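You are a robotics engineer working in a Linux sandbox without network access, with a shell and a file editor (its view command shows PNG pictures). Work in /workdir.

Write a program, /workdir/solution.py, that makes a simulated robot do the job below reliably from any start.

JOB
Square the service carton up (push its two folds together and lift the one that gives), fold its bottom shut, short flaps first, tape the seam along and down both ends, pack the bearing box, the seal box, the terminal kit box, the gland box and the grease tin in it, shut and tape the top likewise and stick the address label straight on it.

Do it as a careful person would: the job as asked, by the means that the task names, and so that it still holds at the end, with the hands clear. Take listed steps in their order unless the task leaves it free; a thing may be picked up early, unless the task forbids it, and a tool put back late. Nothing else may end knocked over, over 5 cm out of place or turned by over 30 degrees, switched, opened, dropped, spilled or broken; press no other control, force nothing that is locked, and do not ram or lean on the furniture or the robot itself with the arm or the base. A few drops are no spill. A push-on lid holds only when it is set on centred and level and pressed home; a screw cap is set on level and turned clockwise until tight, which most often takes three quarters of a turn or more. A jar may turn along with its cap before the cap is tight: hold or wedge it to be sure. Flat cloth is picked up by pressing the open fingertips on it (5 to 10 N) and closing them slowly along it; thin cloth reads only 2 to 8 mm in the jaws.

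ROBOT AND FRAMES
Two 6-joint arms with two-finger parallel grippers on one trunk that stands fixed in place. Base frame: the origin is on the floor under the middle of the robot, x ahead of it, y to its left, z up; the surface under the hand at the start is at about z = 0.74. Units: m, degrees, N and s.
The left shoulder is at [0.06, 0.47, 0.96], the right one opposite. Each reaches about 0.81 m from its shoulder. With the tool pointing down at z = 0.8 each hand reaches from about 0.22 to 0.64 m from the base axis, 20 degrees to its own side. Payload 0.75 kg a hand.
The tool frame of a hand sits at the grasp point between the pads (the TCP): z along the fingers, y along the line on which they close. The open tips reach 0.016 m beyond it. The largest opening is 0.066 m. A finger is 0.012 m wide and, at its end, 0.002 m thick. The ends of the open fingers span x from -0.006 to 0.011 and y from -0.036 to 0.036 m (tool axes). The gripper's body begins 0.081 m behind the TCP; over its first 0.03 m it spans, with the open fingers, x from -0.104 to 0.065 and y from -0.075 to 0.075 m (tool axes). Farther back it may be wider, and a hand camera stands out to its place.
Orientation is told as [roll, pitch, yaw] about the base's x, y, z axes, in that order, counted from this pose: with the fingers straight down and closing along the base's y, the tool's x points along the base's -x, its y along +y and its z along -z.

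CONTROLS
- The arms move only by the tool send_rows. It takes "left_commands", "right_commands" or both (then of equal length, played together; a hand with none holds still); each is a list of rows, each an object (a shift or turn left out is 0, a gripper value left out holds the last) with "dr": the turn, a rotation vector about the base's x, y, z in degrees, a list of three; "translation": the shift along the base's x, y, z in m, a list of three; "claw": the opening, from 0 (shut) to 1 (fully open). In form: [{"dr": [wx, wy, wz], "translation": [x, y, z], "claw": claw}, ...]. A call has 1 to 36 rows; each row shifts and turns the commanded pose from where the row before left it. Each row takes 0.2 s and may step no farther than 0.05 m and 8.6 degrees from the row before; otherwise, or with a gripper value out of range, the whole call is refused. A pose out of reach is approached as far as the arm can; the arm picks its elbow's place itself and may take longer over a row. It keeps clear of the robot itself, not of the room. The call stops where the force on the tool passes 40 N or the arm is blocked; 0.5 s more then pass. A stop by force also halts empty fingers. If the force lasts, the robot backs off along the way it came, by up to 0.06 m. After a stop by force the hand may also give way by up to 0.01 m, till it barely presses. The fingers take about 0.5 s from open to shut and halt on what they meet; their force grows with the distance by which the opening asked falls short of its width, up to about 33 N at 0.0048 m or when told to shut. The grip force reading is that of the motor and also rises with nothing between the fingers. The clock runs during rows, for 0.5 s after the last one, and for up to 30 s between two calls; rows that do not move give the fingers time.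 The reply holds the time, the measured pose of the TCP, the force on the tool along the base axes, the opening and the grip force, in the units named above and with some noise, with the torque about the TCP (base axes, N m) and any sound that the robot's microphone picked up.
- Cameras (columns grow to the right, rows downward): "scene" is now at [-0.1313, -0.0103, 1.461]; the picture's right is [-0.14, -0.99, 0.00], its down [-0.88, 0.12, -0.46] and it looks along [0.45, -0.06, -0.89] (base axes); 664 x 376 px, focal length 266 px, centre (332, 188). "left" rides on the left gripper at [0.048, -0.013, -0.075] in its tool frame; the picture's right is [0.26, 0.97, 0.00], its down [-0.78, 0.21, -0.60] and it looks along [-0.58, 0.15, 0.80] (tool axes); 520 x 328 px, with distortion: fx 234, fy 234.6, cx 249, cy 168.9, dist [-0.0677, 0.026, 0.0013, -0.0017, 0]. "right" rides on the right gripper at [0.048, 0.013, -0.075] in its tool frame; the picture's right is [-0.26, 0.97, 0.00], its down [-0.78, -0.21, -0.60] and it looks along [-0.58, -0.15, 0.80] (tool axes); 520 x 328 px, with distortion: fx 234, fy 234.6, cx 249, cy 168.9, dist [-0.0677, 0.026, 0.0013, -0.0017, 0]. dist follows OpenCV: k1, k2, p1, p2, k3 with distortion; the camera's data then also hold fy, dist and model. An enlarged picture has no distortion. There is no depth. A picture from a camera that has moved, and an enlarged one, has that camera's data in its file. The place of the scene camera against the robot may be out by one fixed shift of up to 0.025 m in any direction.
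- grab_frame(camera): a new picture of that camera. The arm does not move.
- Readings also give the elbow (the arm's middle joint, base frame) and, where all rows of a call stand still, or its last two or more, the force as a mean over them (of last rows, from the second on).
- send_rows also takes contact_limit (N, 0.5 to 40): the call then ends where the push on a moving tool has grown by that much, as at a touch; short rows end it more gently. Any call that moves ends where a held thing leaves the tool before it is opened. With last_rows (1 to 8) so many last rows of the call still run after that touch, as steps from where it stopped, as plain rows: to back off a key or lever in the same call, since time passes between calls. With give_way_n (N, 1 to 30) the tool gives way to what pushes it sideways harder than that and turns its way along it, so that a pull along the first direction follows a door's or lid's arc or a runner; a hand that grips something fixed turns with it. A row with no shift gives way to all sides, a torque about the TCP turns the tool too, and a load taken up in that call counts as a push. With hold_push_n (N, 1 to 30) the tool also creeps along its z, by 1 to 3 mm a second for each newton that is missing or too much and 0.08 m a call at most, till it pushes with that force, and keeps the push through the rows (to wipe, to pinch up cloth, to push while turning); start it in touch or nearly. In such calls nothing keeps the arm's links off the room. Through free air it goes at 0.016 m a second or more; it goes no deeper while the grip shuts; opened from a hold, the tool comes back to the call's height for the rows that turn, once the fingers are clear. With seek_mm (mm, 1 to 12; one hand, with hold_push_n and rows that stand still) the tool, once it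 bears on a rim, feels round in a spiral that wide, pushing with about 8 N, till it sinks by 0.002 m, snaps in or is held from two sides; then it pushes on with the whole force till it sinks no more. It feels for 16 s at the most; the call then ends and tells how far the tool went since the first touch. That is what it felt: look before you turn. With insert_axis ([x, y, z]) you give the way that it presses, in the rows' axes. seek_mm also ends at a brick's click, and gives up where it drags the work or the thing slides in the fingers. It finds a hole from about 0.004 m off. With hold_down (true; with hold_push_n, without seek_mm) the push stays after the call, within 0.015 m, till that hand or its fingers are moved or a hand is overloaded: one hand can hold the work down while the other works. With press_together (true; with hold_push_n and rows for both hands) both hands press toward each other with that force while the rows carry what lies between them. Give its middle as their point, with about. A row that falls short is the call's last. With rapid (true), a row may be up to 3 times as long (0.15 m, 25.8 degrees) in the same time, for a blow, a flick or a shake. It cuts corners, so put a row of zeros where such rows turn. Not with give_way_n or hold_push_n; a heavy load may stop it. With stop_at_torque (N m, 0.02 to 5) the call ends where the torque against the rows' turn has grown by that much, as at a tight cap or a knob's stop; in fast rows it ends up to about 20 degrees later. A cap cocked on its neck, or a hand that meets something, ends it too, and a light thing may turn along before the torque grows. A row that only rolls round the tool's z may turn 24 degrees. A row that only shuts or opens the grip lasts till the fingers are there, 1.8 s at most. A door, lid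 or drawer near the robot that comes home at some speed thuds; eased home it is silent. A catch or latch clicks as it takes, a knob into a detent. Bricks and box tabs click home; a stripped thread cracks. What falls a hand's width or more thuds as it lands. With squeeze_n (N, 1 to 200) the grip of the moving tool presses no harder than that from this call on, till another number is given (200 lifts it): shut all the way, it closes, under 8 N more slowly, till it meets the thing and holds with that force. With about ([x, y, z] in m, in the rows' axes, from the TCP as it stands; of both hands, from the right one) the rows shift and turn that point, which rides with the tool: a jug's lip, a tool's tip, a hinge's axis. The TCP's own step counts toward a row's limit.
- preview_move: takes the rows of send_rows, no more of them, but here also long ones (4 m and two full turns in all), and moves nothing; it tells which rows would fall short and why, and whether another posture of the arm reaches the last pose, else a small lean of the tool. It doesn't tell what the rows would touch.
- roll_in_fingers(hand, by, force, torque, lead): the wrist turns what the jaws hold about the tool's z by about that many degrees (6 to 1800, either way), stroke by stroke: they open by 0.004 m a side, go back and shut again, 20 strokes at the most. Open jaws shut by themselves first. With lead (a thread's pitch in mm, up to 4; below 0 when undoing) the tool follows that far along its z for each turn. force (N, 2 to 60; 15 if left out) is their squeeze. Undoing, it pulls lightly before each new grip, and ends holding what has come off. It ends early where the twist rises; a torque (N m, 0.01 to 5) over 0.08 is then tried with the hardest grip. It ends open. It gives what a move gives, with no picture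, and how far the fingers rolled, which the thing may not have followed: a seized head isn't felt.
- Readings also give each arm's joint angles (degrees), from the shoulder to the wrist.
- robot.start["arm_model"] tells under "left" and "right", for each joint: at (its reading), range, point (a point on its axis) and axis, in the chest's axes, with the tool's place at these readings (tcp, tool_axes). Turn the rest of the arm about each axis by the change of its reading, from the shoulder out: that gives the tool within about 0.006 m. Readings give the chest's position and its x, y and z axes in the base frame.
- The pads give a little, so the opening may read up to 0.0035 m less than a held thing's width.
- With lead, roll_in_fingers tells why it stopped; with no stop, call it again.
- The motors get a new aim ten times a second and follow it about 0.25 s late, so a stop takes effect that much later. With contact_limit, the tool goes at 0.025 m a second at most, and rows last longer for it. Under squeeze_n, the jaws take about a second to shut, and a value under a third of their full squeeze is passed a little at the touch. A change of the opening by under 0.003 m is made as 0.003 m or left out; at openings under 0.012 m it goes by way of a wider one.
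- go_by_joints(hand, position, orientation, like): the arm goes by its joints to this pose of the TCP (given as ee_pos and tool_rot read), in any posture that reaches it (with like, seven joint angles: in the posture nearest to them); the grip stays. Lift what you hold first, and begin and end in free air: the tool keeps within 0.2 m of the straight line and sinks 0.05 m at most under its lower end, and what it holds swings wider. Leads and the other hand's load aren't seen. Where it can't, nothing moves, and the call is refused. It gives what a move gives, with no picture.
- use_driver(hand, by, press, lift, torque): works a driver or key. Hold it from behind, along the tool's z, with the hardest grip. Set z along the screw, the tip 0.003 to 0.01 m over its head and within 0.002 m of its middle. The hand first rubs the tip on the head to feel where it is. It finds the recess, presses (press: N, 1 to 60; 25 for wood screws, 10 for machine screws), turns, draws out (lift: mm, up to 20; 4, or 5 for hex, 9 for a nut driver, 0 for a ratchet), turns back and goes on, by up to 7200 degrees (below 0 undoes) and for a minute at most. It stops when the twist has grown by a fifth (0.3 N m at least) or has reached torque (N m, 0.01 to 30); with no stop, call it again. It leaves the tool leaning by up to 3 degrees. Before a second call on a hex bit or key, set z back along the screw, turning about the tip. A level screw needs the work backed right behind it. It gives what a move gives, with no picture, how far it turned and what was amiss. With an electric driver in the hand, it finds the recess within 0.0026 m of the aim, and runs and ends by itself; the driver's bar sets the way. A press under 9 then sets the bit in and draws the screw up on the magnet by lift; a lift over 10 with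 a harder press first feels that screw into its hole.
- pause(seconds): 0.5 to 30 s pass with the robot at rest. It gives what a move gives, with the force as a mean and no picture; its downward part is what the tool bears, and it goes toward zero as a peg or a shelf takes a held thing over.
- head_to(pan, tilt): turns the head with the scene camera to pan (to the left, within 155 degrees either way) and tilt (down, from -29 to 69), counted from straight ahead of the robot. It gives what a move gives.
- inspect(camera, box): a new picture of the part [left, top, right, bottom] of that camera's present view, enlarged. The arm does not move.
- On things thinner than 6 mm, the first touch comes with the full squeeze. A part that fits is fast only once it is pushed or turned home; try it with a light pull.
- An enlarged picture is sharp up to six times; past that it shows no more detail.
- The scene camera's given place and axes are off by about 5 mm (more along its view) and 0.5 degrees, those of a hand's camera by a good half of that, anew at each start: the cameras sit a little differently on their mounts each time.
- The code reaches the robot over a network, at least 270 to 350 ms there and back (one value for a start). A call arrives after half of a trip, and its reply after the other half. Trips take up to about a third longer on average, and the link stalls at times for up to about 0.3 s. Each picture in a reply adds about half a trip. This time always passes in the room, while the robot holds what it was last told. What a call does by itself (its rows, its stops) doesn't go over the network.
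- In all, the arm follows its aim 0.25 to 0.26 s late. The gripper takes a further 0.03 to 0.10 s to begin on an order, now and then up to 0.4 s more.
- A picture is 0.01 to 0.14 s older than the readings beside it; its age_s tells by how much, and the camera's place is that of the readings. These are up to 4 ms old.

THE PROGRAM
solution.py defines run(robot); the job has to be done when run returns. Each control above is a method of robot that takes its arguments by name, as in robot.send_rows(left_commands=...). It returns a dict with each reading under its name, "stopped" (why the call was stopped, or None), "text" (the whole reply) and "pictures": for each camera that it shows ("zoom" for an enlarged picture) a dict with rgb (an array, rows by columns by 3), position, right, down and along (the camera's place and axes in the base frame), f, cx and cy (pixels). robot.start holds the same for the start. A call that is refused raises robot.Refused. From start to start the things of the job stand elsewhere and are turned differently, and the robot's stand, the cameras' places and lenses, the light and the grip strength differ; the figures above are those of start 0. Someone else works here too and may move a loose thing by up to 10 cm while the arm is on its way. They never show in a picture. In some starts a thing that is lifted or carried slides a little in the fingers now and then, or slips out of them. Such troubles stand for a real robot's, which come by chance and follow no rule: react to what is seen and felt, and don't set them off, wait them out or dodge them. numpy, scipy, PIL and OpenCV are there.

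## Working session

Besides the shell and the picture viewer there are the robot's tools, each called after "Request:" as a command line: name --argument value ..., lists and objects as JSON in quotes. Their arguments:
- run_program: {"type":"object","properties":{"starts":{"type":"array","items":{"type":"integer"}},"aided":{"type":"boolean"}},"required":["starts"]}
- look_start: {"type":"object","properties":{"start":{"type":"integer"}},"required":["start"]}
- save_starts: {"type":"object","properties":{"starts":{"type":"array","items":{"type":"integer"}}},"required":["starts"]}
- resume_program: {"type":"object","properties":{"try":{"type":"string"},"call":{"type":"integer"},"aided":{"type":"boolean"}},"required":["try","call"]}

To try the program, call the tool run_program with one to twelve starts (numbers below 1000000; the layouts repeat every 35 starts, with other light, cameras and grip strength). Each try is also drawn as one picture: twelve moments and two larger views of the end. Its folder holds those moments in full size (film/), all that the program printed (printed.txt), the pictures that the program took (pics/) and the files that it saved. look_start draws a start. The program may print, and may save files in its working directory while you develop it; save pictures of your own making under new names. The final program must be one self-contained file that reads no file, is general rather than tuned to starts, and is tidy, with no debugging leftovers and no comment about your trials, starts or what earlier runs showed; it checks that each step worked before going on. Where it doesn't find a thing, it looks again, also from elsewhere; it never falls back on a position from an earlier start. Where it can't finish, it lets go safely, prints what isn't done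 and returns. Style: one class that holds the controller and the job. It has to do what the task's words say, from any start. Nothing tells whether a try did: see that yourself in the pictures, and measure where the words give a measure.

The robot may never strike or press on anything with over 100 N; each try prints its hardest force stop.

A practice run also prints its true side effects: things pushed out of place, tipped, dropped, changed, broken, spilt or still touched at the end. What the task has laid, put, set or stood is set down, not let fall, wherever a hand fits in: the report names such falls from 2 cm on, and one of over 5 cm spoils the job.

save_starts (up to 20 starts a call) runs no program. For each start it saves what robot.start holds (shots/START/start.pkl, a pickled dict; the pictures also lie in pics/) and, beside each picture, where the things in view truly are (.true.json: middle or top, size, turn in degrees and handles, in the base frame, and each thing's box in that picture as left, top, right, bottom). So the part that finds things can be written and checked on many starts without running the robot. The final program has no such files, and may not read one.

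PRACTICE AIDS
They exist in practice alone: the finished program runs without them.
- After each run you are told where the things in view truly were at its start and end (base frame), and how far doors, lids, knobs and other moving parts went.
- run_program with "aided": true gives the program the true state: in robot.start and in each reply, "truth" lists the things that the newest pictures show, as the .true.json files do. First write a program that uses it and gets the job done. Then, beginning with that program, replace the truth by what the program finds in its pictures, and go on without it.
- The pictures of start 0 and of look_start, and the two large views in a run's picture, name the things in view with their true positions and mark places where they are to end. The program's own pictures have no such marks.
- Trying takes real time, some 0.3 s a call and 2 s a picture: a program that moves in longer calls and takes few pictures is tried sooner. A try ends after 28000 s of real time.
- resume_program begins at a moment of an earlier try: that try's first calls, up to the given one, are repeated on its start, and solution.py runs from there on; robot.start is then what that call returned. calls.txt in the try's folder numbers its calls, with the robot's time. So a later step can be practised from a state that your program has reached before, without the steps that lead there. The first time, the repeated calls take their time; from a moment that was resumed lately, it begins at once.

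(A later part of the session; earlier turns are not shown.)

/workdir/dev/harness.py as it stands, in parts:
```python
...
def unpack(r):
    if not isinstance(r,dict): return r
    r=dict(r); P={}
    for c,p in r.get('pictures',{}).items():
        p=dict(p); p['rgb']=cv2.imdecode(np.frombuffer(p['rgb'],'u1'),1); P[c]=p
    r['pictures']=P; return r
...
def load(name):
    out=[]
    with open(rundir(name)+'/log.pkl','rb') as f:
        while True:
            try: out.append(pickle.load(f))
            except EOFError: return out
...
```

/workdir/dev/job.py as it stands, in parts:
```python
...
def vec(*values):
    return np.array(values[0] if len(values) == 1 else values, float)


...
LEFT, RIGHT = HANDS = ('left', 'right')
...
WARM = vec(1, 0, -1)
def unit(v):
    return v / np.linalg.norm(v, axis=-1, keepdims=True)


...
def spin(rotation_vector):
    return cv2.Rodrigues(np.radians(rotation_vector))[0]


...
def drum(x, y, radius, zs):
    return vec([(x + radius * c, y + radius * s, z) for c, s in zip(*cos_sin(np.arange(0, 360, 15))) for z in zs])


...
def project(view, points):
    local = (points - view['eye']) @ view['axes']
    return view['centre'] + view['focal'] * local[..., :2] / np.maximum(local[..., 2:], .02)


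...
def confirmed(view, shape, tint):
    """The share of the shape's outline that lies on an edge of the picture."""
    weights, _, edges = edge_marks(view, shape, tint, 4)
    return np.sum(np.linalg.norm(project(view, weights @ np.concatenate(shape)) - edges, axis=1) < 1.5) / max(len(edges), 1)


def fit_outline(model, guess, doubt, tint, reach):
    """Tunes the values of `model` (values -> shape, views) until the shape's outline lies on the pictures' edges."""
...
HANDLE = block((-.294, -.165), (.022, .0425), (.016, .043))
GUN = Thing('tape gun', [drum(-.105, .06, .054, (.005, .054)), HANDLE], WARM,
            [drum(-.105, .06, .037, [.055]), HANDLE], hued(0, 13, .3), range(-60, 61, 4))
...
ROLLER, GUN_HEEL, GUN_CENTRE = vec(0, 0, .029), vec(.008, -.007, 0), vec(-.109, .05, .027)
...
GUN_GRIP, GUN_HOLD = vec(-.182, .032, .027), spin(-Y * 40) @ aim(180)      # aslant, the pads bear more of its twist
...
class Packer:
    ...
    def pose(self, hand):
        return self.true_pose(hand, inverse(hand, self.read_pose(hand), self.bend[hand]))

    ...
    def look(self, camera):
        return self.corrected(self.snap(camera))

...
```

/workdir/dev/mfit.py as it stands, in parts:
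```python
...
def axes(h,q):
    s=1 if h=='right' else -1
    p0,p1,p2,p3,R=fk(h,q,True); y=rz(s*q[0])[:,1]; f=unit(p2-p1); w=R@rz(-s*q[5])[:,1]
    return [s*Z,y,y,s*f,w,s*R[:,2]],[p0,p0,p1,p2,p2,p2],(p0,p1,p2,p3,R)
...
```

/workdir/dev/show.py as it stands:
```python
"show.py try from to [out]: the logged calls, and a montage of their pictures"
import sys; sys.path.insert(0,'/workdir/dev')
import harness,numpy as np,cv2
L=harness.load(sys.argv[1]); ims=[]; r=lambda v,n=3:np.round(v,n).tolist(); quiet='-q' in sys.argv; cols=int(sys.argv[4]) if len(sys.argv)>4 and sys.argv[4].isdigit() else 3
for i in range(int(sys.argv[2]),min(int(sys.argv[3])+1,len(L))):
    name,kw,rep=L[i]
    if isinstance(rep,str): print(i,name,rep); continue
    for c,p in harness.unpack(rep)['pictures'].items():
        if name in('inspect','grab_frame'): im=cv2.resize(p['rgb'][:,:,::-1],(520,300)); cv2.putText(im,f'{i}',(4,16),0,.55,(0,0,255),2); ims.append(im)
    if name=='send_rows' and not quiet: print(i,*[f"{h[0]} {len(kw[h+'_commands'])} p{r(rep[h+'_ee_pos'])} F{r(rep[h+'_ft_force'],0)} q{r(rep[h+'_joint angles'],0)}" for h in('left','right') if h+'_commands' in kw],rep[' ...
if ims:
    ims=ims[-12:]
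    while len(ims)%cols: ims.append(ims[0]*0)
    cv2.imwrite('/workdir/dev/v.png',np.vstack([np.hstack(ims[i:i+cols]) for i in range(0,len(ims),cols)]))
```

View /workdir/dev/v.png

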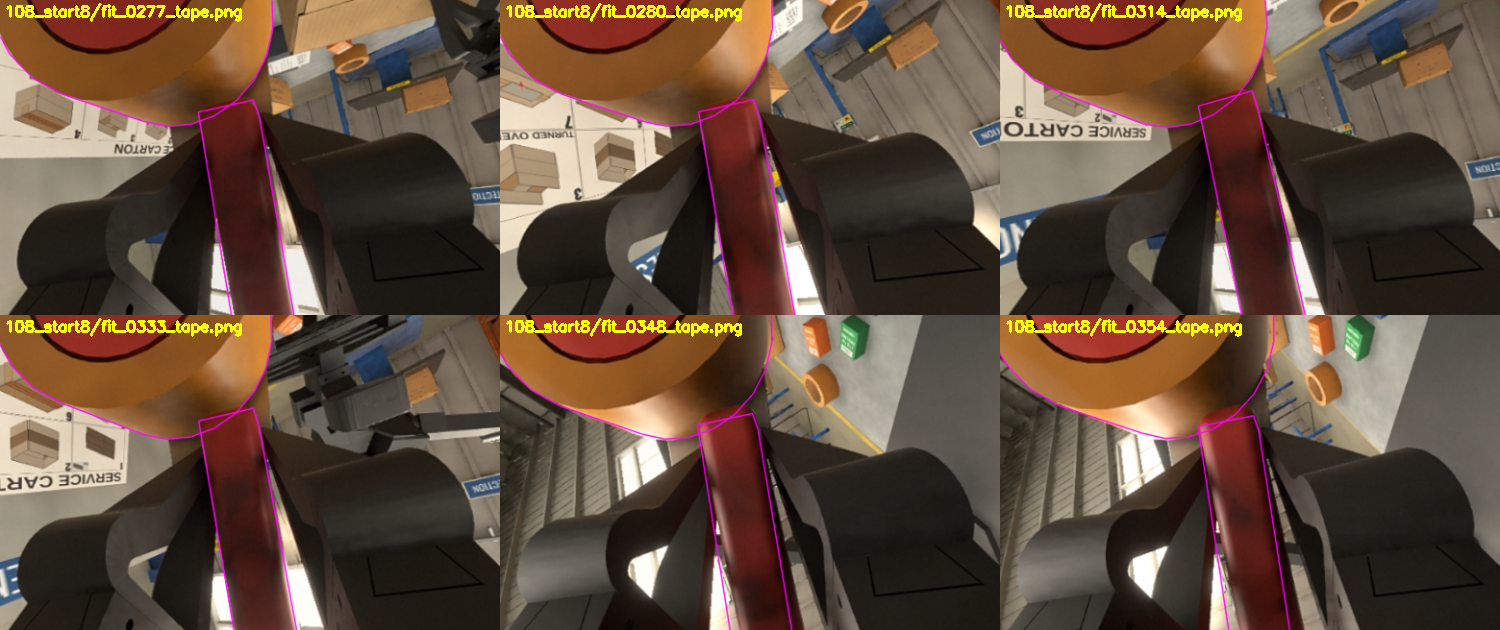

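```bash
cd /workdir && cat dev/rips.sh; for r in 108_start8 108_start9 108_start12 108_start1 106_start4 106_start10 106_start14; do echo == $r; bash dev/rips.sh $r | cut -c1-330; done
```

```text
#!/bin/bash
for r in "$@"; do for d in runs/$r*; do echo $d; awk '/STEP (10|27) /{p=1;c=0} p&&/\] (roll|edge|heard|press)/{ if($2=="heard") printf "%s ", $3 $4 $5 $6; else if($2=="edge"){printf "| "} else {match($0,/true \[[^]]*\]/); t=substr($0,RSTART+6,RLENGTH-7); gsub("m","",t); split(t,a," "); if (a[1]+0>125||a[1]+0<-125) printf "(%s %s w%s h%s) ",$3,$4,a[2],a[3]; else printf ".%s ",a[2]} } /STEP (11|28) /{p=0; print ""}' $d/dbg.txt; done; done
== 108_start8
runs/108_start8
| rip (4m 4 w4 h-48) rip (4m 3.3 w4 h-29) (4m 3.8 w6 h-8) (8m 3.9 w4 h-9) (12m 3.6 w4 h-10) (16m 4.2 w4 h-8) (20m 4.3 w4 h-8) (24m 5.7 w5 h-8) (28m 6.1 w5 h-10) (32m 5.2 w5 h-8) (36m 6.1 w7 h-6) | rip .1 rip .1 rip .-1 rip .-0 rip .1 rip .1 rip .-0 rip,rip .3 rip .4 rip .3 | | rip .10 snap,rip,snap | rip (4m 4.2 w-2 h-45) rip (4
| rip (4m 4.2 w-0 h-47) rip (4m 4 w0 h-32) rip (4m 3.9 w2 h-9) | rip .1 rip .0 rip .-1 rip .-0 rip .5 rip .-0 rip .1 rip,rip .2 rip .4 rip .4 | | rip (4m 782m w9 h4) (4m -8.3 w10 h5) snap | rip (4m 4.8 w6 h-45) rip (4m 4 w9 h-31) rip (4m 3.9 w9 h-13) | rip (0 7 w3 h13) rip .5 rip,rip .2 rip .2 rip .3 rip .1 rip,rip .2 rip .2 rip
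== 108_start9
runs/108_start9
| (4m 3.4 w-3 h-49) (8m 3.3 w-1 h-48) rip (12m 3.1 w-1 h-47) rip (12m 3.6 w-3 h-24) rip (12m 3.6 w-3 h-7) | rip .-4 rip .-4 rip .-5 rip .-3 rip .-1 rip,rip .-2 rip .2 rip,rip .2 rip .3 rip .5 | | rip (4m 4.2 w1 h-9) rip (4m 4.3 w-2 h-28) rip (4m 3.6 w-0 h-44) (2m 3.7 w-0 h-45) (2m 3.1 w2 h-43) snap (2m 3.2 w-1 h-42) 
| rip (4m 3.6 w2 h-46) (4m 3.8 w-0 h-27) rip (8m 4.8 w1 h-26) rip (8m 3.4 w2 h-6) | rip .-0 rip .-2 rip .3 rip .1 rip,rip .0 rip .1 rip,rip .-1 rip .0 rip .-0 rip .-0 | | rip (4m 5.5 w4 h-11) rip (4m 2.9 w4 h-21) rip (4m 3.2 w4 h-42) (2m 3 w5 h-42) (2m 2.6 w5 h-42) snap (2m 3 w5 h-41) 
== 108_start12
runs/108_start12
| rip (4m 3.5 w3 h-47) rip (4m 3.8 w3 h-30) rip (4m 3.1 w8 h-10) | rip .3 rip .0 rip .-0 rip .-0 rip,rip .2 rip .-1 rip .0 rip,rip .2 rip .0 rip .1 | | rip (4m 5.2 w6 h-6) rip (4m 3.8 w8 h-19) rip (4m 3.9 w8 h-44) (2m 4 w5 h-45) (2m 3.6 w3 h-49) snap (2m 2.9 w1 h-48) 
| rip (4m 4.7 w4 h-48) rip (4m 4 w5 h-31) (4m 3.3 w5 h-11) rip (8m 4.8 w5 h-10) | rip .1 rip .2 rip .1 rip .-1 rip .3 rip .0 rip,rip .1 rip .2 rip .1 rip .4 | | rip (4m 5.1 w3 h-9) rip (4m 3.3 w0 h-30) rip (4m 3.6 w3 h-49) (2m 2.9 w6 h-46) (2m 2.5 w5 h-48) snap (2m 2.7 w6 h-45) 
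== 108_start1
runs/108_start1
| rip (4m 4.2 w-5 h-46) rip (4m 4.1 w-1 h-25) rip (4m 4.2 w-2 h-10) | rip .-0 rip .-0 rip .1 rip .0 rip .-0 rip .-3 rip .-2 rip,rip .-2 rip .-2 rip .-1 | | rip (4m 4.8 w-1 h-13) rip (4m 2.7 w0 h-27) rip (4m 2.6 w1 h-45) (2m 2.9 w2 h-45) (2m 2.8 w2 h-45) snap (2m 2.8 w2 h-45) 
| rip (4m 4 w6 h-49) rip (4m 4.5 w7 h-31) rip (4m 5 w3 h-14) | rip .4 rip .5 rip .3 rip .3 rip .2 rip .0 rip,rip .-0 rip .-2 rip .-2 rip .-3 | | rip (4m 3.7 w-0 h-12) (4m 3.1 w1 h-26) rip (8m 4.7 w0 h-28) rip (8m 3.4 w2 h-43) (4m 3.7 w0 h-44) (4m 3.5 w2 h-44) snap (4m 2.4 w1 h-44) 
runs/108_start11
runs/108_start12
| rip (4m 3.5 w3 h-47) rip (4m 3.8 w3 h-30) rip (4m 3.1 w8 h-10) | rip .3 rip .0 rip .-0 rip .-0 rip,rip .2 rip .-1 rip .0 rip,rip .2 rip .0 rip .1 | | rip (4m 5.2 w6 h-6) rip (4m 3.8 w8 h-19) rip (4m 3.9 w8 h-44) (2m 4 w5 h-45) (2m 3.6 w3 h-49) snap (2m 2.9 w1 h-48) 
| rip (4m 4.7 w4 h-48) rip (4m 4 w5 h-31) (4m 3.3 w5 h-11) rip (8m 4.8 w5 h-10) | rip .1 rip .2 rip .1 rip .-1 rip .3 rip .0 rip,rip .1 rip .2 rip .1 rip .4 | | rip (4m 5.1 w3 h-9) rip (4m 3.3 w0 h-30) rip (4m 3.6 w3 h-49) (2m 2.9 w6 h-46) (2m 2.5 w5 h-48) snap (2m 2.7 w6 h-45) 
== 106_start4
runs/106_start4
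| rip (4m 3.8 w2 h-49) (4m 3.1 w5 h-28) rip (8m 4.5 w7 h-31) rip (8m 3.7 w7 h-11) | rip .2 rip .1 rip .1 rip .2 rip rip .-4 rip .-6 rip .-8 rip,rip .-7 rip .-7 rip .-8 | | rip (4m 4 w-11 h-13) rip (4m 3.3 w-14 h-32) (4m 3.3 w-13 h-51) (8m 4.3 w-13 h-52) (12m 4.8 w-13 h-52) (16m 5.2 w-14 h-53) (20m 5.4 w-14 h-54) (24m 5.2 w-16 h-
| rip (4m 4.8 w0 h-48) rip (4m 3.5 w2 h-32) (4m 3.4 w2 h-12) rip (8m 3.4 w2 h-13) | rip .-3 rip .-2 rip .-2 rip .1 rip .0 rip .-1 rip,rip .1 rip .1 rip .-0 rip .-0 | | rip (4m 4 w-2 h-11) (4m 3.3 w-1 h-28) rip (8m 4.7 w-1 h-32) rip (8m 2.4 w-1 h-47) (4m 2.8 w2 h-48) (4m 2 w3 h-46) snap (4m 2.3 w1 h-44) 
== 106_start10
runs/106_start10
| rip (4m 4 w4 h-45) (4m 3.6 w5 h-26) rip (8m 3.1 w5 h-26) rip (8m 3.9 w6 h-10) | rip .0 rip .-1 rip .-0 rip .-1 rip,rip .1 rip .-1 rip .-3 rip,rip .-3 rip .-3 rip .-3 | | rip (4m 4.2 w-5 h-9) rip (4m 3.7 w-3 h-26) rip (4m 3.7 w-4 h-47) (2m 2.3 w-5 h-48) (2m 2.5 w-10 h-45) snap (2m 2.6 w-9 h-46) 
| rip (4m 5.2 w0 h-49) (4m 4.8 w2 h-32) rip (8m 5.1 w3 h-30) (8m 4 w4 h-12) rip (12m 4.1 w5 h-10) | rip .1 rip .-0 rip .-1 rip .-0 rip .-2 rip .1 rip,rip .-0 rip .-2 rip .1 rip .-1 | | rip (4m 3.1 w-1 h-10) (4m 2.2 w-2 h-25) rip (8m 4.6 w0 h-28) rip (8m 2.4 w-2 h-46) (4m 2.2 w0 h-45) (4m 2.3 w2 h-43) snap (4m 2.7 w2 h-45) 
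== 106_start14
runs/106_start14
| rip (4m 4.8 w1 h-45) rip (4m 3.8 w8 h-25) rip (4m 3 w7 h-7) | rip .-1 rip .-0 rip .-0 rip .1 rip,rip .-1 rip .-0 rip .1 rip,rip .0 rip .1 rip .-0 | | rip (4m 4.8 w-1 h-10) rip (4m 3.8 w-2 h-28) rip (4m 3 w-2 h-44) (2m 2.5 w-1 h-44) (2m 3.4 w-1 h-45) snap (2m 2.8 w2 h-44) 
| rip (4m 4.5 w3 h-47) rip (4m 5 w5 h-30) rip (4m 4.4 w7 h-10) | rip .1 rip .1 rip rip .3 rip .2 rip .4 rip .2 rip,rip .2 rip .1 rip .1 rip .1 | | rip (4m 3.5 w-1 h-11) rip (4m 3.2 w2 h-28) rip (4m 2.9 w0 h-46) (2m 2.3 w1 h-45) (2m 2.6 w1 h-45) snap (2m 2.6 w3 h-43) 
```

```bash
cd /workdir && awk -F'[][]' '$2>=996 && $2<=1071' runs/108_start8/dbg.txt | cut -c1-150 | grep -v "roll 0 "; python3 dev/show.py 108_start8 286 300 4 -q
```

```text
[998] tape gun [0m 1m -2m 435m -2.6 -2.5] 608m | [463m -305m 1042m -164 89]
[998] STEP 27 tape_seam t 1883.8
[1001] tape gun [0m -0m 0m -17m -21m 81m] 505m | [565m -174m 915m 150 91]
[1005] edge mine [141m -1m -46m] p109 true [137m 4m -47m] p108 [360m -72m 153] lag [1m 1m -0m] F19 op21.8
[1006] heard rip
[1008] roll 4m 4.2 mine [129m -4m -42m] p108 true [132m -0m -47m] p105 [360m -72m 153] lag [3m 1m -2m] F11 op21.8
[1009] heard rip
[1011] roll 4m 4 mine [128m -4m -26m] p106 true [133m 0m -32m] p102 [360m -72m 153] lag [4m 1m 1m] F10 op21.8
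[1012] heard rip
[1014] roll 4m 3.9 mine [128m -2m -5m] p104 true [132m 2m -9m] p101 [360m -72m 153] lag [4m -1m -2m] F21 op21.8
[1016] tape gun [1m -0m -0m 197m 627m 3] 691m | [518m -150m 1 122 92]
[1020] edge mine [109m 1m 22m] p98 true [106m 3m 21m] p97 [360m -72m 153] lag [1m -1m -1m] F1 op21.8
[1021] heard rip
[1024] heard rip
[1027] heard rip
[1030] heard rip
[1037] side | lag -1 -0 -3; -2 1 3; | [360m -72m 748m 153 90] bb=90 bt=90 fb=90 ft=90 lb=90 lt=90 rb=90 rt=90 rw=88
[1038] tape gun [-0m -0m -0m 107m -918m -2.3] 629m | [451m -119m 989m 154 90]
[1039] heard rip
[1042] heard rip
[1045] heard rip
[1047] roll 3m 10.5 mine [-42m -1m 8m] p53 true [-39m 1m 12m] p50 [360m -72m 153] lag [-8m 1m 3m] F9 op21.6
[1048] heard rip, rip
[1049] roll 5m 8.2 mine [-75m 0m 5m] p40 true [-71m 2m 12m] p36 [360m -72m 153] lag [-5m -0m 4m] F9 op21.8
[1050] heard rip
[1051] roll 6m 7.9 mine [-98m 1m 2m] p33 true [-94m 4m 11m] p29 [360m -72m 153] lag [-2m -1m 6m] F10 op21.8
[1052] heard rip
[1053] roll 7m 7.3 mine [-117m 1m -0m] p27 true [-112m 4m 12m] p22 [360m -72m 153] lag [-1m -1m 7m] F11 op22.1
[1055] tape gun [-1m 1m 0m 83m -1144m -1099m] 247m | [122m 50m 948m -25 91]
[1059] edge mine [-152m 0m -1m] p21 true [-150m 8m 6m] p18 [360m -72m 153] lag [0m -0m -1m] F11 op21.6
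[1061] tape gun [0m 0m 0m -8m 547m 49m] 247m | [127m 49m 938m -24 91]
[1065] edge mine [-143m -1m -9m] p19 true [-140m 4m -0m] p16 [360m -72m 153] lag [-1m 1m -0m] F12 op21.6
[1066] heard rip
[1068] roll 4m 782m mine [-136m 3m -2m] p18 true [-134m 9m 4m] p15 [360m -72m 153] lag [4m -0m -4m] F8 op21.6
[1071] roll 4m -8.3 mine [-136m 5m -5m] p16 true [-136m 10m 5m] p12 [360m -72m 153] lag [4m -2m -19m] F11 op21.6
[1071] TROUBLE the roller has not got onto the end of the carton [1375 1342]
```

```bash
cd /workdir && for d in runs/10[3-8]_start*; do awk -v D=$(basename $d) '/\] tape gun \[/{g=$0} /\] edge mine \[-14/{split(g,a,"]"); split(a[3],b,"|"); match($0,/mine \[[^]]*\] p[0-9]*/); m=substr($0,RSTART+5,RLENGTH-5); match($0,/true \[[^]]*\] p[0-9]*/); t=substr($0,RSTART+5,RLENGTH-5); print D, a[1]"]", b[1], m, t}' $d/dbg.txt; done | sed 's/m / /g; s/m]/]/g' | awk '{print}' | cut -c1-100 | awk 'length($0)>0' | head -50
```

```text
103_start7 [350]  226  [-143 1 -6] p20 [-140 2 -3] p19
104_start1 [335]  202  [-144 1 -8] p20 [-146 1 -9] p19
104_start10 [368]  161  [-142 -1 -7] p19 [-132 -2 4] p15
104_start10 [552]  176  [-142 1 -8] p19 [-140 -2 -2] p18
104_start4 [357]  281  [-144 1 -7] p20 [-142 -4 -5] p19
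105_start5 [368]  77  [-143 -0 -9] p19 [-138 1 -6] p18
105_start5 [972]  130  [-144 1 -8] p19 [-144 2 -6] p18
106_start10 [332]  352  [-144 -0 -8] p20 [-144 -4 -8] p20
106_start10 [1091]  404  [-145 2 -9] p19 [-150 -1 -7] p19
106_start14 [357]  284  [-144 -0 -8] p20 [-142 -1 -8] p19
106_start14 [935]  386  [-143 -2 -11] p19 [-144 -0 -11] p19
106_start22 [345]  290  [-144 0 -8] p20 [-141 1 -6] p19
106_start3 [351]  290  [-144 -0 -9] p19 [-142 -1 -9] p19
106_start4 [357]  352  [-144 -0 -9] p19 [-142 -9 -7] p19
106_start4 [964]  297  [-144 -3 -9] p19 [-148 -3 -8] p19
108_start1 [344]  278  [-144 -0 -9] p20 [-145 0 -9] p19
108_start1 [960]  242  [-145 1 -9] p20 [-155 -4 -11] p19
108_start12 [346]  74  [-143 0 -9] p19 [-137 6 -5] p17
108_start12 [918]  187  [-143 0 -7] p19 [-149 3 -8] p19
108_start6 [336]  278  [-143 -1 -10] p19 [-141 -11 -9] p19
108_start8 [354]  340  [-145 0 -7] p19 [-136 8 1] p16
108_start8 [479]  298  [-144 0 -8] p19 [-138 2 -3] p17
108_start8 [1061]  247  [-143 -1 -9] p19 [-140 4 -0] p16
108_start8 [1188]  245  [-144 -0 -8] p19 [-117 1 -7] p19
108_start9 [369]  111  [-144 -1 -10] p20 [-137 -2 -7] p19
108_start9 [978]  204  [-144 1 -10] p19 [-140 2 -8] p19
```

```bash
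cd /workdir && python3 - <<'E'
import cv2, numpy as np
fs=['runs/108_start8/fit_0354_tape.png','runs/108_start12/fit_0346_tape.png','runs/104_start10/fit_0368_tape.png','runs/108_start8/fit_0333_tape.png']
ims=[cv2.resize(cv2.imread(f)[:,60:400],None,fx=2,fy=2,interpolation=cv2.INTER_CUBIC) for f in fs]
cv2.imwrite('dev/v.png',np.vstack([np.hstack(ims[:2]),np.hstack(ims[2:])]))
E
cat dev/harness.py | head -70
```

```text
"""Development only: records every call, and replays the first calls of an earlier try."""
import pickle, os, sys, numpy as np, cv2, json
class Mismatch(BaseException): pass
def pack(r):
    if not isinstance(r,dict): return r
    r=dict(r); P={}
    for c,p in r.get('pictures',{}).items():
        p=dict(p); p['rgb']=cv2.imencode('.png',np.ascontiguousarray(p['rgb']),[cv2.IMWRITE_PNG_COMPRESSION,1])[1].tobytes(); P[c]=p
    r['pictures']=P; return r
def unpack(r):
    if not isinstance(r,dict): return r
    r=dict(r); P={}
    for c,p in r.get('pictures',{}).items():
        p=dict(p); p['rgb']=cv2.imdecode(np.frombuffer(p['rgb'],'u1'),1); P[c]=p
    r['pictures']=P; return r
def rundir(name):
    name=str(name)
    if os.path.isdir(name): return name
    import glob
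    g=glob.glob('/workdir/runs/%s*'%(name.zfill(3)+'_' if name.isdigit() else name)); return sorted(g)[0]
def load(name):
    out=[]
    with open(rundir(name)+'/log.pkl','rb') as f:
        while True:
            try: out.append(pickle.load(f))
            except EOFError: return out
def same(a,b):
    if isinstance(a,dict): return isinstance(b,dict) and a.keys()==b.keys() and all(same(a[k],b[k]) for k in a)
    if isinstance(a,(list,tuple,np.ndarray)): return isinstance(b,(list,tuple,np.ndarray)) and len(a)==len(b) and all(same(x,y) for x,y in zip(a,b))
    if isinstance(a,(float,np.floating)): return abs(a-b)<2e-5
    return a==b
class OffRefused(Exception): pass
class Rec:
    def __init__(s,robot,replay=None,upto=0,strict=True):
        s._r=robot; s.n=0; s._log=load(replay) if replay else None; s._upto=upto if replay else 0; s._strict=strict
        s.Refused=robot.Refused if robot else OffRefused
        s._f=open('log.pkl','wb') if robot else None
        first=s._log[0] if replay else ('start',{},pack(robot.start))
        s.start=unpack(first[2]); s._w(first)
    def _w(s,e):
        if s._f: pickle.dump(e,s._f); s._f.flush()
    def __getattr__(s,name):
        def call(**kw):
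            s.n+=1
            if s.n<=s._upto:
                if s.n>=len(s._log): raise Mismatch(s.n-1,'end of log')
                e=s._log[s.n]
                if e[0]!=name or (s._strict and not same(e[1],kw)): raise Mismatch(s.n-1,name,e[0])
                s._w(e)
                if isinstance(e[2],str): raise s.Refused(e[2])
                return unpack(e[2])
            try: r=getattr(s._r,name)(**kw)
            except s._r.Refused as x:
                s._w((name,kw,str(x))); raise
            s._w((name,kw,pack(r))); return r
        return call
```

View /workdir/dev/v.png

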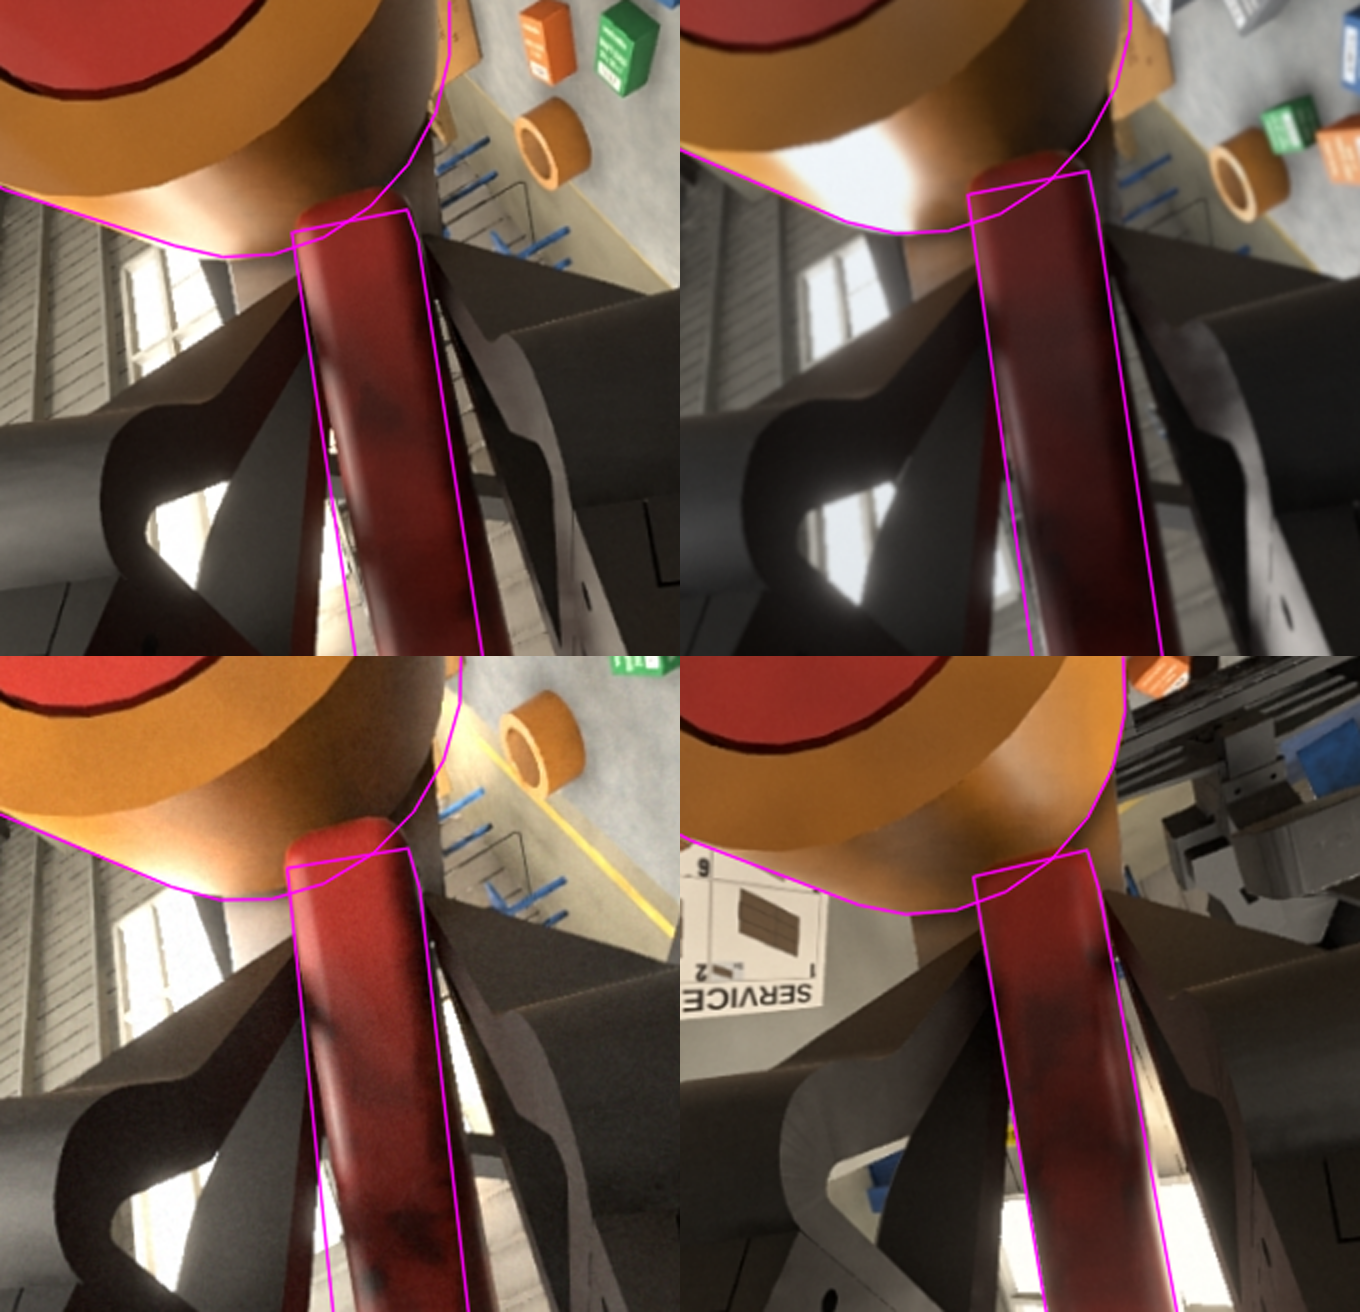

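```bash
cd /workdir && cat dev/build.sh && bash dev/build.sh && cat > dev/gundb.py <<'E'
"""Collects the right camera's pictures of the held gun with the truth."""
import sys; sys.path.insert(0,'/workdir/dev')
import glob,pickle,re,harness
from job import *
out=[]
for d in sorted(glob.glob('/workdir/runs/10[3-9]_start*')):
    txt=open(d+'/dbg.txt').read()
    calls=[int(m) for m in re.findall(r'^\[(\d+)\] tape gun \[\S+ \S+ \S+ \S+ \S+ \S+\]',txt,re.M)]
    if not calls: continue
    log=harness.load(d); ck=pickle.load(open(d+'/check.pkl','rb'))
    state=pickle.loads(ck[max(ck)])[1]
    steps=[(int(a),int(b)) for a,b in re.findall(r'^\[(\d+)\] STEP (\d+)',txt,re.M)]
    for n in calls:
        e=log[n]; r=harness.unpack(e[2])
        class Rb:
            start=harness.unpack(log[0][2]); Refused=Exception
            def grab_frame(s,**k): return r
        s=Packer(Rb()); s.error=state['error']
        for k in range(n-3,n): 
            if isinstance(log[k][2],dict): s.reading.update({a:b for a,b in log[k][2].items() if a!='pictures'})
        view=s.look(RIGHT); t=[t for t in r.get('truth',[]) if 'tape gun' in t['name']]
        first=any(a==n and b in(10,27) for a,b in steps)
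        if t: out.append(dict(run=d.split('/')[-1],n=n,view=view,pose=s.pose(RIGHT),C=vec(t[0]['centre']),H=vec(t[0]['handles'][0]),first=first))
pickle.dump(out,open('/workdir/dev/gun.pkl','wb')); print(len(out))
E
python3 dev/gundb.py
cat > dev/t_gun.py <<'E'
import sys; sys.path.insert(0,'/workdir/dev')
import pickle
from job import *
np.set_printoptions(precision=1,suppress=True,linewidth=200)
DB=pickle.load(open('/workdir/dev/gun.pkl','rb'))
def fit(e,hand,outline,tint,doubt,reach=45):
    point,rotation=e['pose']; origin,axes=hand; res=[None]
    def model(values):
        turned=axes@spin(values[3:]); res[0]=origin+axes@(GUN_GRIP+values[:3])-turned@GUN_GRIP,turned
        return [point+(res[0][0]+part@turned.T)@rotation.T for part in outline],[e['view']]
    v=fit_outline(model,np.zeros(6),vec(doubt),tint,reach); shape,_=model(v)
    return res[0],confirmed(e['view'],shape,tint)
def err(e,hand):
    p,R=e['pose']; G=R@hand[1]; mine=p+R@(hand[0]+hand[1]@ROLLER); d=e['H']-e['C']
    gy=np.cross(G[:,2],-unit(d)); gy=unit(gy*.984-unit(d)*.178); r=e['C']-1.51*d-.0767*gy
    return (r-mine)@G*1e3
def run(method):
    rows=[]
    for e in DB:
        if e['first']: hand=-GUN_HOLD.T@GUN_GRIP,GUN_HOLD.T; k=0
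        hand,c=method(e,hand,(.004,.001,.003,2,8,2) if e['first'] else (.001,.0005,.001,.5,3,2))
        rows.append((k,c*100,*err(e,hand))); k+=1
    rows=vec(rows)
    for k in range(7):
        r=rows[rows[:,0]==k]; print(k,len(r),'conf %.0f'%r[:,1].mean(),'mean',r[:,2:].mean(0),'sd',r[:,2:].std(0),'max',np.abs(r[:,2:]).max(0))
    return rows
if __name__=='__main__':
    run(lambda e,h,d: fit(e,h,GUN.outline,WARM,d))
    # the hub's size, from well lit first fits
    res=[]
    for e in DB:
        if not e['first']: continue
        hand,c=fit(e,(-GUN_HOLD.T@GUN_GRIP,GUN_HOLD.T),GUN.outline,WARM,(.004,.001,.003,2,8,2)); p,R=e['pose']
        def model(v): return [p+(hand[0]+drum(-.105+v[2],.06+v[3],.037+v[0],[.055+v[1]])@hand[1].T)@R.T],[e['view']]
        v=fit_outline(model,np.zeros(4),vec(.004,.0001,.003,.003),vec(1,-1,0),20); res.append([*v*1e3,confirmed(e['view'],model(v)[0],vec(1,-1,0))*100])
    print(np.mean(res,0),np.std(res,0))
E
OMP_NUM_THREADS=1 python3 dev/t_gun.py
```

```text
#!/bin/bash
cat /workdir/src/*.py > /workdir/dev/job.py
175
0 26 conf 62 mean [ 0.3 -0.   0.3] sd [1.3 2.9 4.8] max [3.  9.1 9.5]
1 26 conf 56 mean [ 0.1  0.3 -0.3] sd [1.1 2.8 4.6] max [2.8 9.7 8.2]
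2 26 conf 65 mean [0.1 0.6 0.5] sd [1.  2.6 3.9] max [2.3 8.7 7.2]
3 26 conf 60 mean [-0.4 -0.1  0.6] sd [1.2 2.5 3.8] max [3.2 7.7 7.2]
4 26 conf 25 mean [ 0.4  2.6 -0.9] sd [2.5 3.7 3.4] max [ 7.8 12.7  7.6]
5 26 conf 32 mean [0.2 2.4 0.6] sd [3.1 4.1 7.4] max [ 9.2 13.2 31.9]
6 19 conf 62 mean [-0.7 -1.  -1.1] sd [1.  2.2 5. ] max [ 2.6  6.  16.5]
[-0.5 -0.  -0.6 -0.2 45.1] [ 0.6  0.   0.5  0.7 10. ]
```

```bash
cd /workdir && cat > dev/t_gun2.py <<'E'
from t_gun import *
import t_gun
HUB=drum(-.1055,.06,.0366,[.055]); RED=vec(1,-1,0)
def run2(name,method):
    rows=[]; g=-1
    for e in DB:
        if e['first']: hand=-GUN_HOLD.T@GUN_GRIP,GUN_HOLD.T; k=0; g+=1
        hand,c=method(e,hand,(.004,.001,.003,2,8,2) if e['first'] else (.001,.0005,.001,.5,3,2))
        rows.append((k,g,c*100,*err(e,hand))); k+=1
    rows=vec(rows); print(name)
    base={g:np.median(rows[(rows[:,1]==g)&(rows[:,0]<4),3:],0) for g in set(rows[:,1])}
    for k in (0,2,3,4,5):
        r=rows[rows[:,0]==k]; d=r[:,3:]-vec([base[g] for g in r[:,1]]); ok=np.abs(r[:,5])<25; r=r[ok]; d=d[ok]
        print(' ',k,'conf %.0f'%r[:,2].mean(),'mean',r[:,3:].mean(0),'sd',r[:,3:].std(0),'max',np.abs(r[:,3:]).max(0),'| rel sd',d.std(0),'max',np.abs(d).max(0))
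def two(a,ta,b,tb,share=1):
    def m(e,h,d):
        h,c=fit(e,h,a,ta,d); return fit(e,h,b,tb,vec(.0005,.0003,.0005,.3,3,2)*share,20)
    return m
V={'A':lambda e,h,d: fit(e,h,GUN.outline,WARM,d),
 'hub+handle':lambda e,h,d: fit(e,h,[HUB,HANDLE],RED,d),
 'hub':lambda e,h,d: fit(e,h,[HUB],RED,d),
 'A,hub':two(GUN.outline,WARM,[HUB],RED),
 'A,hub+handle':two(GUN.outline,WARM,[HUB,HANDLE],RED),
 'A red':lambda e,h,d: fit(e,h,GUN.outline,vec(1,-.5,-.5),d)}
for n in sys.argv[1:] or V: run2(n,V[n])
E
cd dev && OMP_NUM_THREADS=1 python3 t_gun2.py
```

```text
A
  0 conf 62 mean [ 0.3 -0.   0.3] sd [1.3 2.9 4.8] max [3.  9.1 9.5] | rel sd [1.  1.1 1. ] max [2.3 2.3 2.1]
  2 conf 65 mean [0.1 0.6 0.5] sd [1.  2.6 3.9] max [2.3 8.7 7.2] | rel sd [0.7 0.8 0.8] max [1.4 1.7 2.1]
  3 conf 60 mean [-0.4 -0.1  0.6] sd [1.2 2.5 3.8] max [3.2 7.7 7.2] | rel sd [0.9 0.8 1. ] max [2.9 2.  3. ]
  4 conf 25 mean [ 0.4  2.6 -0.9] sd [2.5 3.7 3.4] max [ 7.8 12.7  7.6] | rel sd [2.7 3.2 2.6] max [ 9.4 11.5  6. ]
  5 conf 32 mean [-0.1  1.9 -0.7] sd [2.6 3.5 4. ] max [ 7.6 11.3 11.1] | rel sd [2.7 3.4 2.7] max [ 9.2 10.5  8.5]
hub+handle
  0 conf 46 mean [-1.2 -3.6  9.6] sd [1.  3.  5.8] max [ 3.2  8.5 16.1] | rel sd [0.9 1.1 1.6] max [1.7 3.5 6.6]
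  2 conf 46 mean [-0.5  0.1  5.3] sd [1.2 2.9 6.3] max [ 2.7  8.6 16.9] | rel sd [0.8 1.7 2.5] max [2.3 7.3 9.6]
  3 conf 44 mean [-1.7 -2.2  8.6] sd [0.9 2.5 5.2] max [ 3.8  6.4 15.1] | rel sd [0.7 0.6 1.7] max [2.3 1.5 4.4]
  4 conf 28 mean [-1.4 -1.   6.3] sd [2.3 2.8 5.6] max [ 6.1  6.  14.9] | rel sd [2.7 2.1 3.7] max [9.  5.5 9.8]
  5 conf 33 mean [-1.9 -1.3  5.8] sd [2.2 2.5 4.5] max [ 5.6  7.3 11.8] | rel sd [2.4 2.3 3.3] max [8.5 5.4 7.9]
hub
  0 conf 45 mean [-0.4 -2.7  6.6] sd [1.1 2.8 6.5] max [ 2.7  8.  17.4] | rel sd [1.1 1.2 2.8] max [ 2.6  5.  10.1]
  2 conf 43 mean [1.3 3.3 2.1] sd [1.2 2.8 5.7] max [ 3.3 12.3 13.5] | rel sd [0.9 1.4 1.6] max [2.9 7.4 6.1]
  3 conf 41 mean [-0.1 -0.3  4.9] sd [1.2 2.6 6. ] max [ 2.1  8.4 14.9] | rel sd [0.7 0.7 1.5] max [1.7 2.5 2.8]
  4 conf 30 mean [1.3 4.3 3.3] sd [2.5 1.8 5.9] max [ 9.1  8.8 15.4] | rel sd [2.4 2.1 2.2] max [9.1 9.2 7.4]
  5 conf 32 mean [0.6 2.8 3.2] sd [2.7 5.4 5.7] max [ 9.1 15.7 16.1] | rel sd [2.5 5.9 2.7] max [ 9.2 14.7  7.6]
A,hub
  0 conf 45 mean [0.3 0.2 1.2] sd [1.2 3.1 6.7] max [ 2.9 11.4 13.1] | rel sd [1.  1.1 2.4] max [2.2 3.1 7.1]
  2 conf 43 mean [0.3 2.5 0.6] sd [1.  2.7 5.3] max [ 2.2 10.8 11.5] | rel sd [0.7 1.1 1.5] max [1.4 3.5 4.4]
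  3 conf 41 mean [-0.3  0.6  2.2] sd [1.1 2.4 5.3] max [ 2.8  8.8 12.5] | rel sd [0.8 0.7 1.5] max [2.7 2.  4.1]
  4 conf 29 mean [ 0.6  4.5 -0.2] sd [2.5 4.4 5.1] max [ 8.  16.6  9.9] | rel sd [2.8 3.9 3.4] max [ 9.4 14.6  7.3]
  5 conf 35 mean [0.2 4.  0.4] sd [2.6 4.1 6.1] max [ 7.8 14.7 15.7] | rel sd [2.7 4.  4.3] max [ 9.2 13.4  8.8]
A,hub+handle
  0 conf 43 mean [-0.2 -1.   2.9] sd [1.4 3.6 7.5] max [ 3.1 10.2 15.1] | rel sd [1.1 1.1 1.6] max [2.3 3.3 3.3]
  2 conf 46 mean [-0.3  0.8  2. ] sd [1.  2.8 5.7] max [ 2.1  9.5 13.3] | rel sd [0.8 1.  2.6] max [1.5 2.7 9. ]
  3 conf 44 mean [-0.8 -0.5  3.9] sd [1.3 3.  6.7] max [ 3.6  8.3 14.4] | rel sd [0.9 0.9 1.7] max [3.  2.8 6.5]
  4 conf 24 mean [-0.3  1.7  1.4] sd [2.7 5.4 6.3] max [ 7.1 14.8 12.7] | rel sd [2.8 4.8 4.3] max [ 8.7 14.4 13.2]
  5 conf 30 mean [-0.9  0.4  2.2] sd [2.6 4.1 6.1] max [ 6.6 15.1 16. ] | rel sd [2.6 3.9 5.3] max [ 8.3 13.3 10.4]
A red
  0 conf 62 mean [ 0.2 -0.2  0.5] sd [1.2 2.8 4.9] max [2.6 8.9 9.4] | rel sd [1.  1.1 1. ] max [2.5 2.3 2.5]
  2 conf 66 mean [0.1 0.5 0.6] sd [1.  2.7 3.9] max [2.3 8.8 7.2] | rel sd [0.7 1.  0.9] max [1.6 3.6 2.5]
  3 conf 60 mean [-0.4 -0.2  0.7] sd [1.2 2.5 3.9] max [3.2 7.5 7.1] | rel sd [0.9 0.8 1. ] max [2.8 2.  3.1]
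  4 conf 24 mean [ 0.2  2.  -1. ] sd [2.5 3.1 3.8] max [7.5 9.2 8.4] | rel sd [2.7 2.6 3.4] max [ 9.1  7.7 12.3]
  5 conf 31 mean [-0.4  1.4  0.1] sd [2.5 3.4 3.5] max [ 7.2 11.8  7.9] | rel sd [2.6 3.4 2.9] max [ 8.8 10.8  9.1]
```

```bash
cd /workdir/dev && cat > t_gun3.py <<'E'
from t_gun import *
HUB=drum(-.1055,.06,.0366,[.055]); RED=vec(1,-1,0)
ims=[]
for i,e in enumerate(DB):
    if e['first']: hand=-GUN_HOLD.T@GUN_GRIP,GUN_HOLD.T; k=0
    hand,c=fit(e,hand,GUN.outline,WARM,(.004,.001,.003,2,8,2) if e['first'] else (.001,.0005,.001,.5,3,2))
    if k in(3,4) and (e['run'],e['n']//600) in(('108_start8',0),('104_start10',0),('108_start1',0)) and len(ims)<8:
        p,R=e['pose']; shape=[p+(hand[0]+part@hand[1].T)@R.T for part in [HUB]]
        im=np.nan_to_num(e['view']['rgb'])[:,:,::-1].astype('u1').copy(); im=cv2.resize(im,None,fx=2,fy=2,interpolation=cv2.INTER_CUBIC)
        sh=[p+(hand[0]+part@hand[1].T)@R.T for part in [HUB,drum(-.105,.06,.054,[.054]),drum(-.105,.06,.054,[.005]),HANDLE]]
        for s_ in sh:
            px=project(e['view'],s_)*2+.5
            cv2.polylines(im,[(cv2.convexHull(px.astype('f4'))*16).astype('i4')],True,(255,255,0),1,cv2.LINE_AA,4)
        cv2.putText(im,f"{e['run']} {k} {err(e,hand)}",(5,400),0,.6,(0,255,255),2)
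        ims.append(im[:410,:680])
    k+=1
cv2.imwrite('v.png',np.vstack([np.hstack(ims[i:i+2]) for i in range(0,6,2)]))
E
OMP_NUM_THREADS=1 python3 t_gun3.py
```

```text
(no output)
```

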